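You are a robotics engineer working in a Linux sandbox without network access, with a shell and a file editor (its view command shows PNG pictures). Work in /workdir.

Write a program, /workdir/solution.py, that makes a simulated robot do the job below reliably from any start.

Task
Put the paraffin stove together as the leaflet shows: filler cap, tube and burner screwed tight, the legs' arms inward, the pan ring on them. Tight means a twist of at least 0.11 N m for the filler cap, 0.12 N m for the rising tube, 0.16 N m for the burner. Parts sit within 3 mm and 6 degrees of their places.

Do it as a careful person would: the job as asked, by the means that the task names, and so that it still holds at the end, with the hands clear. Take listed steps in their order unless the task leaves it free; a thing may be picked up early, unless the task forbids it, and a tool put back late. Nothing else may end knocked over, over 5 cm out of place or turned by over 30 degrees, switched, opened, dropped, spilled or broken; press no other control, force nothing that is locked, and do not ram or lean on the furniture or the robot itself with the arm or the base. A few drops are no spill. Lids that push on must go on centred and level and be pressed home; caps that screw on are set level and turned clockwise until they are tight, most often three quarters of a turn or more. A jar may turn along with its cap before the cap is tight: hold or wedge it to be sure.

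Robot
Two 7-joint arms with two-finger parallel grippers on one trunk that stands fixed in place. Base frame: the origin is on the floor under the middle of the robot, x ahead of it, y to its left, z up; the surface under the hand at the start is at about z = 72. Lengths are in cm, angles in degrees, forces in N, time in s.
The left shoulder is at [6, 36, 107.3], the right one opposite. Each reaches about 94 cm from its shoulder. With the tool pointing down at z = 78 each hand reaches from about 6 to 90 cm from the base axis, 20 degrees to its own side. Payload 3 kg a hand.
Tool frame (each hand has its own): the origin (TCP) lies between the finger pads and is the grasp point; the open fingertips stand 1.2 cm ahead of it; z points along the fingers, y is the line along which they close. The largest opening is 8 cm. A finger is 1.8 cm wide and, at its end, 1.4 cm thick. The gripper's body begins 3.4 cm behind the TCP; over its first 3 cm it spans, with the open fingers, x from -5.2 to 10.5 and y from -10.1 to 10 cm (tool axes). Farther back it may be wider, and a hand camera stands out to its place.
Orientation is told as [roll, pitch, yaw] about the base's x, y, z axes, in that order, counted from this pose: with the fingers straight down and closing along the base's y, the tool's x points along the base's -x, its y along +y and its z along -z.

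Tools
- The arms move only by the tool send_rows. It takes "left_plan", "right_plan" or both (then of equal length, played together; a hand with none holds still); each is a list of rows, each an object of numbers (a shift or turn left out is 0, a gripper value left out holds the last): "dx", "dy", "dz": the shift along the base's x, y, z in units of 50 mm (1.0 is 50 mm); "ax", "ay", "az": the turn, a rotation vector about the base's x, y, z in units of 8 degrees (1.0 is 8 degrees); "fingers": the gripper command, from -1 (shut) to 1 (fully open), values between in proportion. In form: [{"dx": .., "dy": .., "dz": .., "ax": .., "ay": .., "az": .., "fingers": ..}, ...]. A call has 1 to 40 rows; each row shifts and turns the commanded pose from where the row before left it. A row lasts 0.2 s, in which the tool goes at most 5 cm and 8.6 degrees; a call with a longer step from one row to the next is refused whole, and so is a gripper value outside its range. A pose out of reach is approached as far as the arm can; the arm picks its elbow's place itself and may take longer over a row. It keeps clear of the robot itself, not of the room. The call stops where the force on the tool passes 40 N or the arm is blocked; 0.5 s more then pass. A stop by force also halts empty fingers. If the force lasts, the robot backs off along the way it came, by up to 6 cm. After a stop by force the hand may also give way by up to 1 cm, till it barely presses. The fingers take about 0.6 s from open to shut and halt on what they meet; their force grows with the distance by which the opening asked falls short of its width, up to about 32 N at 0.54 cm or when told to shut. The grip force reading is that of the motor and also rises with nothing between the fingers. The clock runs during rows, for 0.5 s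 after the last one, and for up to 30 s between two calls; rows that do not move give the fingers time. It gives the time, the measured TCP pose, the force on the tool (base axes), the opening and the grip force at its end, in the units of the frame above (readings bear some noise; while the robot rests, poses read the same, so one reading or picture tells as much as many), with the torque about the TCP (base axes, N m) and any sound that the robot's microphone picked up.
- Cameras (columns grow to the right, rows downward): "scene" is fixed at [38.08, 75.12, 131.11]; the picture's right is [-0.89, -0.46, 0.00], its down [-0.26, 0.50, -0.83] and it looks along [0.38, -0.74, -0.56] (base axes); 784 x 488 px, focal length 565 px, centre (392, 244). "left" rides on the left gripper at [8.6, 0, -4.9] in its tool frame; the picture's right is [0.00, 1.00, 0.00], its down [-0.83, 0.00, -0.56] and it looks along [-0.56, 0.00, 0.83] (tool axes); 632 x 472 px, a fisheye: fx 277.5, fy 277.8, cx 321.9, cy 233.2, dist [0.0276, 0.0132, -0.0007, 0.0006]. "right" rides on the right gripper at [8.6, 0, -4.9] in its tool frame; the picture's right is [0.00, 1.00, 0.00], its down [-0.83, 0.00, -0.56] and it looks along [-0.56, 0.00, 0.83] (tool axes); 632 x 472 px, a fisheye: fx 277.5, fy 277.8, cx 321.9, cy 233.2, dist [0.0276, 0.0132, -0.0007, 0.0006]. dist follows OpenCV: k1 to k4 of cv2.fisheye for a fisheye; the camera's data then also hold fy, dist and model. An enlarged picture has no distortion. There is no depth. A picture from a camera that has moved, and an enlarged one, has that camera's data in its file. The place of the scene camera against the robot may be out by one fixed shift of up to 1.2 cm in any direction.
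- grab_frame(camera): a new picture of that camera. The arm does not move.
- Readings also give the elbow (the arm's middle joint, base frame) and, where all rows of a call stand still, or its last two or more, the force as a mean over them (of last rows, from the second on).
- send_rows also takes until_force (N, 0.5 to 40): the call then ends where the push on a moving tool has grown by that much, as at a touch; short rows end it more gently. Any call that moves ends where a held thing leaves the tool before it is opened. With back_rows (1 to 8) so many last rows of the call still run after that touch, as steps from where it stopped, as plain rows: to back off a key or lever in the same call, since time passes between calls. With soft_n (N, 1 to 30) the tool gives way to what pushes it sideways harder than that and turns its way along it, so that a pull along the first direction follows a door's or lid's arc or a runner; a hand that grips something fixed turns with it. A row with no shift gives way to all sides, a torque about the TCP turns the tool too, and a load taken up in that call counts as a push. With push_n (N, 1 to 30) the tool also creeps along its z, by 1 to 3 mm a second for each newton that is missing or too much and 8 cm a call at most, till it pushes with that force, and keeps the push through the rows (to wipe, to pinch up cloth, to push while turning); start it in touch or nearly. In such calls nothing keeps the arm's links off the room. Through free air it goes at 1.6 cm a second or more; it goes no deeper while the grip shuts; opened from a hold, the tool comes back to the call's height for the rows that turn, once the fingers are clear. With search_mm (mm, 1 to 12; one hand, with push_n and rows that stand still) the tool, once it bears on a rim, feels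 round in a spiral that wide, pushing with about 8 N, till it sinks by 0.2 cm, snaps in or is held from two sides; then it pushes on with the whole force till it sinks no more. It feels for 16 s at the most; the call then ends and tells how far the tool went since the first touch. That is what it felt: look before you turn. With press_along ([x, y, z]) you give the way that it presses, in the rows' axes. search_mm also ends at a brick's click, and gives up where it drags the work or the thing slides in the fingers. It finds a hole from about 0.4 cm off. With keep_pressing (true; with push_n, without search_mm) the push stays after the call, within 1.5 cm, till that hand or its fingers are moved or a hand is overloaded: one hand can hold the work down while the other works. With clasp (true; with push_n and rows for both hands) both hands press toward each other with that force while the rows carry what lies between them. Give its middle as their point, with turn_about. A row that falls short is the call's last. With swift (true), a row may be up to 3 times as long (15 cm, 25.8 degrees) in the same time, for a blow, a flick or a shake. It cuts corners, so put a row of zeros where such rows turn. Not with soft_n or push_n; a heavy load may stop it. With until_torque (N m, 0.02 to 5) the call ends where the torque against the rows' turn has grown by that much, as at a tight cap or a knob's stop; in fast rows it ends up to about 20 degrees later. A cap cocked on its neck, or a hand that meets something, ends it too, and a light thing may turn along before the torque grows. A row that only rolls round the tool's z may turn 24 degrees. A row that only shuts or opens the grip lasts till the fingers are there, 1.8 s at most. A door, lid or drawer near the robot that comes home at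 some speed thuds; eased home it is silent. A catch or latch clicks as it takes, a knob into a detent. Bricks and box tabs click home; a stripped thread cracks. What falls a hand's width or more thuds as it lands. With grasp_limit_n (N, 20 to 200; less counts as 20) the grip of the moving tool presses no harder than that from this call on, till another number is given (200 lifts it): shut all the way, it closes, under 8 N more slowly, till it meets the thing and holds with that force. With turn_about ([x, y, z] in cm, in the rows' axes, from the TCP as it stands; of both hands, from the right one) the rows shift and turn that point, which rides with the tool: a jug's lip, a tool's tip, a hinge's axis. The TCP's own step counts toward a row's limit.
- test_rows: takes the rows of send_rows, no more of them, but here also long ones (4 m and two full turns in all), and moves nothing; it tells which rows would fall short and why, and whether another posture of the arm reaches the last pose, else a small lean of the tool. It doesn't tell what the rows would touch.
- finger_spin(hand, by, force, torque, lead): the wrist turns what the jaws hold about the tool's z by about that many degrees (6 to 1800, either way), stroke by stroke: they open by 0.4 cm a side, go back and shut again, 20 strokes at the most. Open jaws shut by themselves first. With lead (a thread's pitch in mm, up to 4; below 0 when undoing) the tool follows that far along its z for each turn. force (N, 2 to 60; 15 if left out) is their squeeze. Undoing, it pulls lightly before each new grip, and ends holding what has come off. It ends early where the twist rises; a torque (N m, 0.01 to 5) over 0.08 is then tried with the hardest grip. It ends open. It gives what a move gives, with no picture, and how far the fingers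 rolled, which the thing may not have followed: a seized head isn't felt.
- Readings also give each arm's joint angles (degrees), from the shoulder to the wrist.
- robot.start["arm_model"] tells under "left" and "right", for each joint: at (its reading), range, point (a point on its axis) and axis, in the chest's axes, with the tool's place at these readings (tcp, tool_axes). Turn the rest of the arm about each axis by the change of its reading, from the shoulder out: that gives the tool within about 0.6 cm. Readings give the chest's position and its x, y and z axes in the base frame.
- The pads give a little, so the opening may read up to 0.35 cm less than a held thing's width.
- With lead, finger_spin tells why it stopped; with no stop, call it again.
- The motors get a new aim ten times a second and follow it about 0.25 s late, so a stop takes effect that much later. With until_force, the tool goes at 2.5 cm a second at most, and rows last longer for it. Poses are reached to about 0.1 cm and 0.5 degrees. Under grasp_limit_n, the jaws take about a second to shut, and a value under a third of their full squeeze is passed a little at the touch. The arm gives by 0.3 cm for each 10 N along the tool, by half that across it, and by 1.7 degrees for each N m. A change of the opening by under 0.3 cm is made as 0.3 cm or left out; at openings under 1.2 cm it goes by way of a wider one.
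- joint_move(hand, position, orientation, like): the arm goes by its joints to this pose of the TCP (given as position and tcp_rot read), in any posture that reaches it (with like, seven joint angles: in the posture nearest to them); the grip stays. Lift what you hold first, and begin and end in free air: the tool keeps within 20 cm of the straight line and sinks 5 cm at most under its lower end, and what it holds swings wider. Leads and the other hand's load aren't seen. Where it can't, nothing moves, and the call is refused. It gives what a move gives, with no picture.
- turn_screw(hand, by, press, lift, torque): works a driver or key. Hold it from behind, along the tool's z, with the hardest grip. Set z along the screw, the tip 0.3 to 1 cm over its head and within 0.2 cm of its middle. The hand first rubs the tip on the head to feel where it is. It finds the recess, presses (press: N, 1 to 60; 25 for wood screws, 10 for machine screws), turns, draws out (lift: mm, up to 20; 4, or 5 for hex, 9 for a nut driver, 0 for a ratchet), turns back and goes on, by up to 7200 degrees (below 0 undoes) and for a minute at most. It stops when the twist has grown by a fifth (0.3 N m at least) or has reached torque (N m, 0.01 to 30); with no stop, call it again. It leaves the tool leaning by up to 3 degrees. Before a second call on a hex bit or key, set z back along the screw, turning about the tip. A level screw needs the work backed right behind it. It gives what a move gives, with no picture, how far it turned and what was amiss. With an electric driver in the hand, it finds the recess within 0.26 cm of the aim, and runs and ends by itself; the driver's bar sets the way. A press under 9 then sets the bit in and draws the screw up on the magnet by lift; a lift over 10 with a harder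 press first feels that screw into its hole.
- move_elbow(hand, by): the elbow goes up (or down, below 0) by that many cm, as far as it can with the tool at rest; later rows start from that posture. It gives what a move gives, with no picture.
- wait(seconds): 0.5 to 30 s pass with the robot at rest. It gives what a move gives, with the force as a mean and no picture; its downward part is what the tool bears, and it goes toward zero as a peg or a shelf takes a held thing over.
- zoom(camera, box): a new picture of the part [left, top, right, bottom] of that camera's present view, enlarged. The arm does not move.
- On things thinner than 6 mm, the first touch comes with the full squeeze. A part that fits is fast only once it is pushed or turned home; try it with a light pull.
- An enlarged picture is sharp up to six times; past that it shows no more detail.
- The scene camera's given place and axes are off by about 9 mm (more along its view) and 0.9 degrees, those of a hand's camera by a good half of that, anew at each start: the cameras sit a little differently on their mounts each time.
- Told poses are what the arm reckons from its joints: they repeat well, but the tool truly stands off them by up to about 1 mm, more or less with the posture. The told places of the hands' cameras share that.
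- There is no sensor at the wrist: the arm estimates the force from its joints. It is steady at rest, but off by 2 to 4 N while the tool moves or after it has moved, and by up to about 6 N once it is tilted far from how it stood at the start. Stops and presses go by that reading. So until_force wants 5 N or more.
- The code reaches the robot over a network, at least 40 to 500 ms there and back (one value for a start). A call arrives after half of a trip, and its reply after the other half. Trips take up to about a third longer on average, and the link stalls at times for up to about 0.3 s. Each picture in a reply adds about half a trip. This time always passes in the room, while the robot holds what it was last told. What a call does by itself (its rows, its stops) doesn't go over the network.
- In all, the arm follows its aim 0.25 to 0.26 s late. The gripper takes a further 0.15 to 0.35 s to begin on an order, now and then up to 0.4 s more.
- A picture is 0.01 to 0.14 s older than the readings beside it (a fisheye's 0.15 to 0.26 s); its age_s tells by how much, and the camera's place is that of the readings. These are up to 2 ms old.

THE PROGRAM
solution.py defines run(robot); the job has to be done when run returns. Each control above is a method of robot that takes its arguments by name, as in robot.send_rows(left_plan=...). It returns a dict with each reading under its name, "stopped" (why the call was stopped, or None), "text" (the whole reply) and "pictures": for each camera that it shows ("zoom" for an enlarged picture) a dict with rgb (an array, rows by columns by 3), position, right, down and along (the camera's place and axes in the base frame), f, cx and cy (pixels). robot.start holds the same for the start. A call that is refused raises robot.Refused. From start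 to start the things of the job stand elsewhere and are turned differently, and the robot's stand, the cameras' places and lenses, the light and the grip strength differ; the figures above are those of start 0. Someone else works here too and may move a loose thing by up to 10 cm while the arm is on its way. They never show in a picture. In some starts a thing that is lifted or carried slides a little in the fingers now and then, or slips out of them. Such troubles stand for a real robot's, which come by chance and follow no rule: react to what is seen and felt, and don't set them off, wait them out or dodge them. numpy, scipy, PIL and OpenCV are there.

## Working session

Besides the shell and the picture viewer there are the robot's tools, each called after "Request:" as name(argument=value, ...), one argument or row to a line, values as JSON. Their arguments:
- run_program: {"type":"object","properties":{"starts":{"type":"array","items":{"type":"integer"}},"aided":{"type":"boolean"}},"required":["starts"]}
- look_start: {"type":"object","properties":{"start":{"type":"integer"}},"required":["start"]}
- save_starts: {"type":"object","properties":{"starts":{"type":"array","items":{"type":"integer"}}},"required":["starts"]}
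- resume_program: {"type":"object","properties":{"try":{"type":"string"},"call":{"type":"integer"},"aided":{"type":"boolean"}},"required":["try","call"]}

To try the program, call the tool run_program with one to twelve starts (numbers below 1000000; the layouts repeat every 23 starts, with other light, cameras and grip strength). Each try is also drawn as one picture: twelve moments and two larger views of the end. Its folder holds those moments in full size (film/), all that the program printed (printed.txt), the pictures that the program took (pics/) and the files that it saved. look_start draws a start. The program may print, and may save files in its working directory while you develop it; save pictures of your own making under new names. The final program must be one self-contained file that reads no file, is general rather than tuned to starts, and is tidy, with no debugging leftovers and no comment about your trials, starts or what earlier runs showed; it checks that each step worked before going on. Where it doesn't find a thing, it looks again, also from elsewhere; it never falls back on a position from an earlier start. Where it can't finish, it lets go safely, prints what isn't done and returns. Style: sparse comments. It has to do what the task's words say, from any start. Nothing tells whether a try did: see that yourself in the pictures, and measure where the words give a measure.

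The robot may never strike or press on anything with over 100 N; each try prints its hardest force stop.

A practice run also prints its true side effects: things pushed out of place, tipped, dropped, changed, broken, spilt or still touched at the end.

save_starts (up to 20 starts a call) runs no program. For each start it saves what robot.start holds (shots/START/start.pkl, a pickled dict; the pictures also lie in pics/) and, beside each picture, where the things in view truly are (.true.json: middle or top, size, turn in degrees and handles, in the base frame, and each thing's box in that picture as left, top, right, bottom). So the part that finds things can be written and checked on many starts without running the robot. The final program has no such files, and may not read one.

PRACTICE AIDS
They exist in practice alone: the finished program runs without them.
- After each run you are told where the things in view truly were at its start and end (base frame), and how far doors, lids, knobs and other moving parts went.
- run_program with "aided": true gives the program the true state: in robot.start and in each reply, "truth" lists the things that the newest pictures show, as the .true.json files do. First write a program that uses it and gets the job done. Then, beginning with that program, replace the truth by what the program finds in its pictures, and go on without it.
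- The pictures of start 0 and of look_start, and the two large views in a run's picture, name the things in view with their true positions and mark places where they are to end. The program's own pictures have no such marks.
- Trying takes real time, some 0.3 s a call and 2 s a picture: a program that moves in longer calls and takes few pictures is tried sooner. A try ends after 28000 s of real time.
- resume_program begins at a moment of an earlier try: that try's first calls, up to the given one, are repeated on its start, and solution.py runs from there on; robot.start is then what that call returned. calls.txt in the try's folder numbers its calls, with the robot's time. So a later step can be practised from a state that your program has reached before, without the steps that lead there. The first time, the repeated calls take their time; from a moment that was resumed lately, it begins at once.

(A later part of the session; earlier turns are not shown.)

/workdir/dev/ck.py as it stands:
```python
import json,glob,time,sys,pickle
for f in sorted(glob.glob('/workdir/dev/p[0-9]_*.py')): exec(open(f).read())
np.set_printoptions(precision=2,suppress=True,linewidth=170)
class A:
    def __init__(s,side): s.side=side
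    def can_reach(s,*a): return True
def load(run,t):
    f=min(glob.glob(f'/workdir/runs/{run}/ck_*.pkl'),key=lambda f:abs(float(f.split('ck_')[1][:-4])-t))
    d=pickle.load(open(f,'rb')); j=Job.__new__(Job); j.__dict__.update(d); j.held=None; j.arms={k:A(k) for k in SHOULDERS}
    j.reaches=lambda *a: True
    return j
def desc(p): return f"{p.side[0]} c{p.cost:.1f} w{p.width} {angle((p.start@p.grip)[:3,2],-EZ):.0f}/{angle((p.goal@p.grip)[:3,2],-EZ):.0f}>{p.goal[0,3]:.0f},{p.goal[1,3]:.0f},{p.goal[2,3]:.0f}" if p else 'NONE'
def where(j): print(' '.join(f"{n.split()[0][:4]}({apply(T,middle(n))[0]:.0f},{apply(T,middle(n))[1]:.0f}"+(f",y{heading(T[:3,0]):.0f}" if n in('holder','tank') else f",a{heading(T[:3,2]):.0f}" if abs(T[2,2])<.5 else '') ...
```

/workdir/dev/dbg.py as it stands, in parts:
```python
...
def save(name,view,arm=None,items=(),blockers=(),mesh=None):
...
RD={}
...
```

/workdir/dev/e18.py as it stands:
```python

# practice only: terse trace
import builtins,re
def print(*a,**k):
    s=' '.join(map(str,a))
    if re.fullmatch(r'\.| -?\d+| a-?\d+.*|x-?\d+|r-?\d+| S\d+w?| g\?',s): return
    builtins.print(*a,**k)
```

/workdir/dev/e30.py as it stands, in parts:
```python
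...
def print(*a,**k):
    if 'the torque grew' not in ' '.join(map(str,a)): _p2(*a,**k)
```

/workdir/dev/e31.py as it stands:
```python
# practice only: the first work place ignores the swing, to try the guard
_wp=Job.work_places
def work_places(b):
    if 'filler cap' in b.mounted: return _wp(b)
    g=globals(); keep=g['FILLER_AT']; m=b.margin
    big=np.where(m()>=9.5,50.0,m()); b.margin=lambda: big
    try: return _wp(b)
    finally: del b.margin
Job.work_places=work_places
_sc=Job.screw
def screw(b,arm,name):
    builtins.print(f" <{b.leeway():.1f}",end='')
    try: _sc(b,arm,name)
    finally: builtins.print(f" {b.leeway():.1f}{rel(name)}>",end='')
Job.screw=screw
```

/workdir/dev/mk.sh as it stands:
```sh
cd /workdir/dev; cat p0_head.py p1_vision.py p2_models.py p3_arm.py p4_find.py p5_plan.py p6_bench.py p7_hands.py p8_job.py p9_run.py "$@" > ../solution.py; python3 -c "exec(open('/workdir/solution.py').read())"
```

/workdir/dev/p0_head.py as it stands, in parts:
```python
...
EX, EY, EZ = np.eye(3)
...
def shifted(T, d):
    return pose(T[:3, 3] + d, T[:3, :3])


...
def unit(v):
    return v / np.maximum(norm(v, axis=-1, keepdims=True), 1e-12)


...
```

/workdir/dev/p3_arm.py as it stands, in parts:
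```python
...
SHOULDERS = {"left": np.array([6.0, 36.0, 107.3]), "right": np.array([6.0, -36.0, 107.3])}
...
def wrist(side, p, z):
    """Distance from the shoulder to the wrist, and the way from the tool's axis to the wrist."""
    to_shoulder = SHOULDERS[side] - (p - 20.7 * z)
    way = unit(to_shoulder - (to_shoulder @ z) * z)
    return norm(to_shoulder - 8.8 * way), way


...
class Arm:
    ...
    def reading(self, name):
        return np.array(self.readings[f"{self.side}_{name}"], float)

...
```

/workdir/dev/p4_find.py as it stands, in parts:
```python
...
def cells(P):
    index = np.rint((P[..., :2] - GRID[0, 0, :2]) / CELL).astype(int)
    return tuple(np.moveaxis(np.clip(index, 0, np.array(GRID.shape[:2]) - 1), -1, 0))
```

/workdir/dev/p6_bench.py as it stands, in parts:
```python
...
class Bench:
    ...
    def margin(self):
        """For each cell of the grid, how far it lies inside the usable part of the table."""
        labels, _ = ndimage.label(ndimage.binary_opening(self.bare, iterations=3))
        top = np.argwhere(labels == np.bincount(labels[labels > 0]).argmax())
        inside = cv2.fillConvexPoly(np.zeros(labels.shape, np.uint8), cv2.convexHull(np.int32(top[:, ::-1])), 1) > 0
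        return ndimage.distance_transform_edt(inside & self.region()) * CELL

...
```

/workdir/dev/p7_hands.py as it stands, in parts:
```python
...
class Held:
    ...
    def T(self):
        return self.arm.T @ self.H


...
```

```bash
cd /workdir/dev; python3 - <<'EOF'
s=open('e31.py').read()
a=s.index("    g=globals()"); b=s.index("Job.work_places=work_places")
s=s[:a]+'''    T=b.loose['tank']; m=b.margin()
    if m[cells(T[:3,3])]<10.4: return [(0,T,[])]
    x=next(x for x in np.arange(55,80,.25) if m[cells(np.array([x,T[1,3]]))]>9.6)
    return [(0,shifted(T,np.array([x-T[0,3],0,0])),[])]
'''+s[b:]
open('e31.py','w').write(s)
EOF
sh mk.sh dbg.py e11.py e18.py e31.py
```

```text
(no output)
```

Request:
run_program(
  starts=[257,102,234],
  aided=true,
)

```text
start 257: the program ran to its end; ended at 1239 s after 836 calls; force stops 0; side effects: none; picture: runs/092_start257/film.png
truly, at the start (base frame, cm): stove tank middle [80.7, 6.8, 76.0], turned -88.0 degrees; stove leg middle [75.3, -6.1, 80.8], turned -83.0 degrees; stove leg middle [80.8, -5.4, 80.8], turned -83.0 degrees; stove leg middle [86.2, -4.8, 80.8], turned -83.0 degrees; pan ring middle [79.4, -20.3, 72.4], turned 94.0 degrees; spirit cup middle [87.0, 45.2, 72.6], turned 107.0 degrees; inner burner cap middle [79.9, 18.5, 72.6], turned 93.0 degrees; outer burner cap middle [74.6, 43.5, 72.9], turned 57.0 degrees; filler cap middle [68.6, 26.3, 72.7], turned -149.0 degrees; rising tube middle [74.0, 19.9, 73.1], turned -129.0 degrees; burner middle [78.8, 32.0, 74.0], turned 104.0 degrees; leg holder middle [81.2, -6.8, 73.8], turned -83.0 degrees
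truly, at the end (base frame, cm): stove tank middle [68.9, 8.4, 76.0], turned 56.0 degrees; stove leg middle [68.6, 1.9, 82.0], turned -94.0 degrees; stove leg middle [64.7, 10.5, 82.0], turned 147.0 degrees; stove leg middle [74.3, 9.8, 82.0], turned 26.0 degrees; pan ring middle [69.1, 7.5, 89.6], turned 124.0 degrees; spirit cup middle [69.2, 7.4, 83.0], turned 57.0 degrees; inner burner cap middle [69.2, 7.4, 86.6], turned 168.0 degrees; outer burner cap middle [69.2, 7.5, 86.8], turned 28.0 degrees; filler cap middle [72.8, 5.0, 79.9], turned -4.0 degrees; rising tube middle [69.2, 7.4, 81.4], turned 120.0 degrees; burner middle [69.2, 7.4, 84.7], turned 23.0 degrees; sheave middle [66.5, -56.5, 72.8], turned -90.0 degrees

[61] tank l c0 0/0>68,7,72 L75
[95] filler l c0 0/0>64,7,80 L89 F32 H87 C88 <9.8 7.2[y-164 foot79.2 t0 r-60]> TROUBLE[262] filler cap didn't come tight;
[286] tank l c1 0/0>69,7,72 L79 <11.0 10.2[y132 foot79.2 t0 r-60]>
[359] rising l c2 1/0>69,29,73 L81 H60
[398] rising l c4 38/52>68,8,80 L85 H85 C83 <10.2 10.8[y91 foot79.0 t0 r64]>
[657] spirit l c2 18/18>69,8,82 L89 H90 C87
[697] burner l c0 0/0>69,8,83 L83 H82 C80 <10.8 11.2[y56 foot82.7 t0 r-33]>
[907] inner  l c3 0/0>69,7,86 L92 H91 C87
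[949] outer  l c2 0/0>69,7,86 L92 H67 C88
[992] third  r c1 2/0>69,0,74 L85 w385/32 H86 C84
[1041] second l c4 33/31>63,11,74 L88 w385/32 H92 C95
[1093] first  r c2 28/26>76,-7,73 L85 w385/32 H85 C95 0.14,-0.04,4 LOOSE
[1149] first  l c2 11/10>76,10,74 L93 w385/32 H88 gap0.12 C89
[1203] pan ri r c0 0/0>69,7,89 L88 H90 H89 C86The stove is assembled.
TRUE leg(-1,-3,0)t2 leg(-1,0,0)t1 leg(0,-1,0)t1 pan(0,2,0)t0

start 102: the program ran to its end; ended at 1097 s after 746 calls; force stops 0; side effects: none; picture: runs/092_start102/film.png
truly, at the start (base frame, cm): stove tank middle [65.6, 0.9, 76.0], turned -82.0 degrees; stove leg middle [66.9, -16.4, 80.8], turned -98.0 degrees; stove leg middle [72.3, -17.2, 80.8], turned -98.0 degrees; stove leg middle [77.8, -18.0, 80.8], turned -98.0 degrees; pan ring middle [77.7, -34.7, 72.4], turned -21.0 degrees; spirit cup middle [88.3, 8.1, 72.6], turned 86.0 degrees; inner burner cap middle [62.3, 28.9, 72.6], turned -72.0 degrees; outer burner cap middle [88.2, 23.5, 72.9], turned 176.0 degrees; filler cap middle [68.2, 17.8, 72.7], turned -77.0 degrees; rising tube middle [79.5, -2.0, 73.1], turned 129.0 degrees; burner middle [79.5, 19.5, 74.0], turned -9.0 degrees; leg holder middle [72.4, -18.6, 73.8], turned -98.0 degrees
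truly, at the end (base frame, cm): stove tank middle [61.8, 0.6, 76.0], turned 168.0 degrees; stove leg middle [61.5, -3.9, 82.0], turned -102.0 degrees; stove leg middle [67.9, 3.3, 82.0], turned 18.0 degrees; stove leg middle [58.6, 5.2, 82.0], turned 138.0 degrees; pan ring middle [62.6, 1.3, 89.6], turned 9.0 degrees; spirit cup middle [62.7, 1.3, 83.0], turned 84.0 degrees; outer burner cap middle [62.6, 1.3, 86.8], turned 147.0 degrees; filler cap middle [63.5, 5.5, 79.9], turned 142.0 degrees; rising tube middle [62.6, 1.3, 81.4], turned 29.0 degrees; burner middle [62.6, 1.3, 84.7], turned -108.0 degrees

[58] tank l c0 0/0>63,2,72 L79
[86] filler l c0 0/0>59,1,80 L94 F32 H94 C89 <9.8 9.5[y-124 foot79.2 t0 r-26]>
[246] tank r c0 0/0>63,1,72 L71
[292] rising l c6 21/21>70,21,73 L75 H88 d0.5/1
[332] rising l c4 38/52>63,1,80 L82 H79 C82 <9.8 10.0[y-149 foot79.0 t0 r-139]> -spirit
[537] spirit l c5 36/36>63,1,82 False STOP[567] the arm was blocked (forea left[-0.2  0.3 -0.5] STOP[569] the arm was blocked (forea left[ 0.  -0.1  0. ]
[569] spirit l c2 26/26>63,1,82 L92 H87 C93
[609] burner l c0 0/0>63,1,83 L90 H86 C87 <9.5 9.8[y168 foot82.7 t0 r84]>
[801] inner  l c2 0/0>63,1,86 L88 H92 C88
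[840] outer  l c4 18/18>63,1,86 L93 H89 C92
[878] third  r c1 2/0>61,-6,74 L67 w386/32 H84 C80
[921] second r c1 2/0>69,3,74 L78 w383/32 H81 C79
[971] first  r c1 2/0>57,6,74 L79 w385/32 H82 C74
[1026] pan ri r c0 0/0>63,1,89 L82 H86 H85 C80 0.38,-0.02,0 LOOSE
[1068] pan ri l c0 0/0>63,1,89 L86 H88 H87 C89The stove is assembled.
TRUE leg(-3,0,0)t2 leg(1,3,0)t2 leg(0,-2,0)t2 pan(0,0,0)t0

start 234: the program ran to its end; ended at 1116 s after 772 calls; force stops 0; side effects: none; picture: runs/092_start234/film.png
truly, at the start (base frame, cm): stove tank middle [80.7, 6.8, 76.0], turned -88.0 degrees; stove leg middle [75.3, -6.1, 80.8], turned -83.0 degrees; stove leg middle [80.8, -5.4, 80.8], turned -83.0 degrees; stove leg middle [86.2, -4.8, 80.8], turned -83.0 degrees; pan ring middle [79.4, -20.3, 72.4], turned 94.0 degrees; spirit cup middle [87.0, 45.2, 72.6], turned 107.0 degrees; inner burner cap middle [79.9, 18.5, 72.6], turned 93.0 degrees; outer burner cap middle [74.6, 43.5, 72.9], turned 57.0 degrees; filler cap middle [68.6, 26.3, 72.7], turned -149.0 degrees; rising tube middle [74.0, 19.9, 73.1], turned -129.0 degrees; burner middle [78.8, 32.0, 74.0], turned 104.0 degrees; leg holder middle [81.2, -6.8, 73.8], turned -83.0 degrees
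truly, at the end (base frame, cm): stove tank middle [67.6, 4.7, 76.0], turned 155.0 degrees; stove leg middle [66.3, 0.3, 82.0], turned -115.0 degrees; stove leg middle [74.0, 5.7, 82.0], turned 5.0 degrees; stove leg middle [65.3, 9.7, 82.0], turned 124.0 degrees; pan ring middle [68.5, 5.1, 89.6], turned 106.0 degrees; spirit cup middle [68.6, 5.2, 83.0], turned 33.0 degrees; inner burner cap middle [68.5, 5.1, 86.6], turned 64.0 degrees; outer burner cap middle [68.4, 5.2, 86.8], turned 27.0 degrees; filler cap middle [70.3, 9.1, 79.9], turned 97.0 degrees; rising tube middle [68.5, 5.2, 81.4], turned -19.0 degrees; burner middle [68.5, 5.2, 84.7], turned -8.0 degrees; sheave middle [66.5, -56.5, 72.8], turned -90.0 degrees

[57] tank l c0 0/0>68,7,72 L76
[92] filler l c0 0/0>64,7,80 L89 F20 H86 C90 <9.8 9.8[y-112 foot79.2 t0 r-57]>
[285] rising l c1 0/0>73,26,73 L67 H58
[324] rising l c5 38/52>68,6,79 L87 H82 C83 <9.8 10.0[y-147 foot79.0 t0 r-174]>
[541] spirit l c2 18/18>68,6,82 L86 H85 C86
[582] burner l c0 0/0>68,6,83 L82 H80 C80 0.25,-0.07,0 LOOSE
[616] burner l c0 0/0>68,6,83 L82 H79 C82 <9.8 10.2[y155 foot82.7 t0 r-163]>
[819] inner  l c3 0/0>69,5,86 L80 H88 C88
[858] outer  l c2 0/0>69,5,86 L90 H70 C82
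[899] third  r c1 2/0>66,-1,74 L83 w387/20 H87 C89
[942] second r c2 20/18>76,6,74 L80 w385/21 H80e(1,0,2)y0 gap0.12 C86 0.17,0.15,2
[998] first  l c9 44/42>65,11,74 L84 w385/21 H76 C76
[1059] pan ri r c0 0/0>69,5,89 L84 STOP[1061] the held thing left the to left[-0. -0. -0.] !pan ri TROUBLE[1061] pan ring slipped out of fingers;
[1084] pan ri r c0 0/0>69,5,89 L85 H87 H83 C83The stove is assembled.
TRUE leg(-2,0,0)t2 leg(-1,0,0)t1 leg(0,1,0)t0 pan(0,1,0)t0
```

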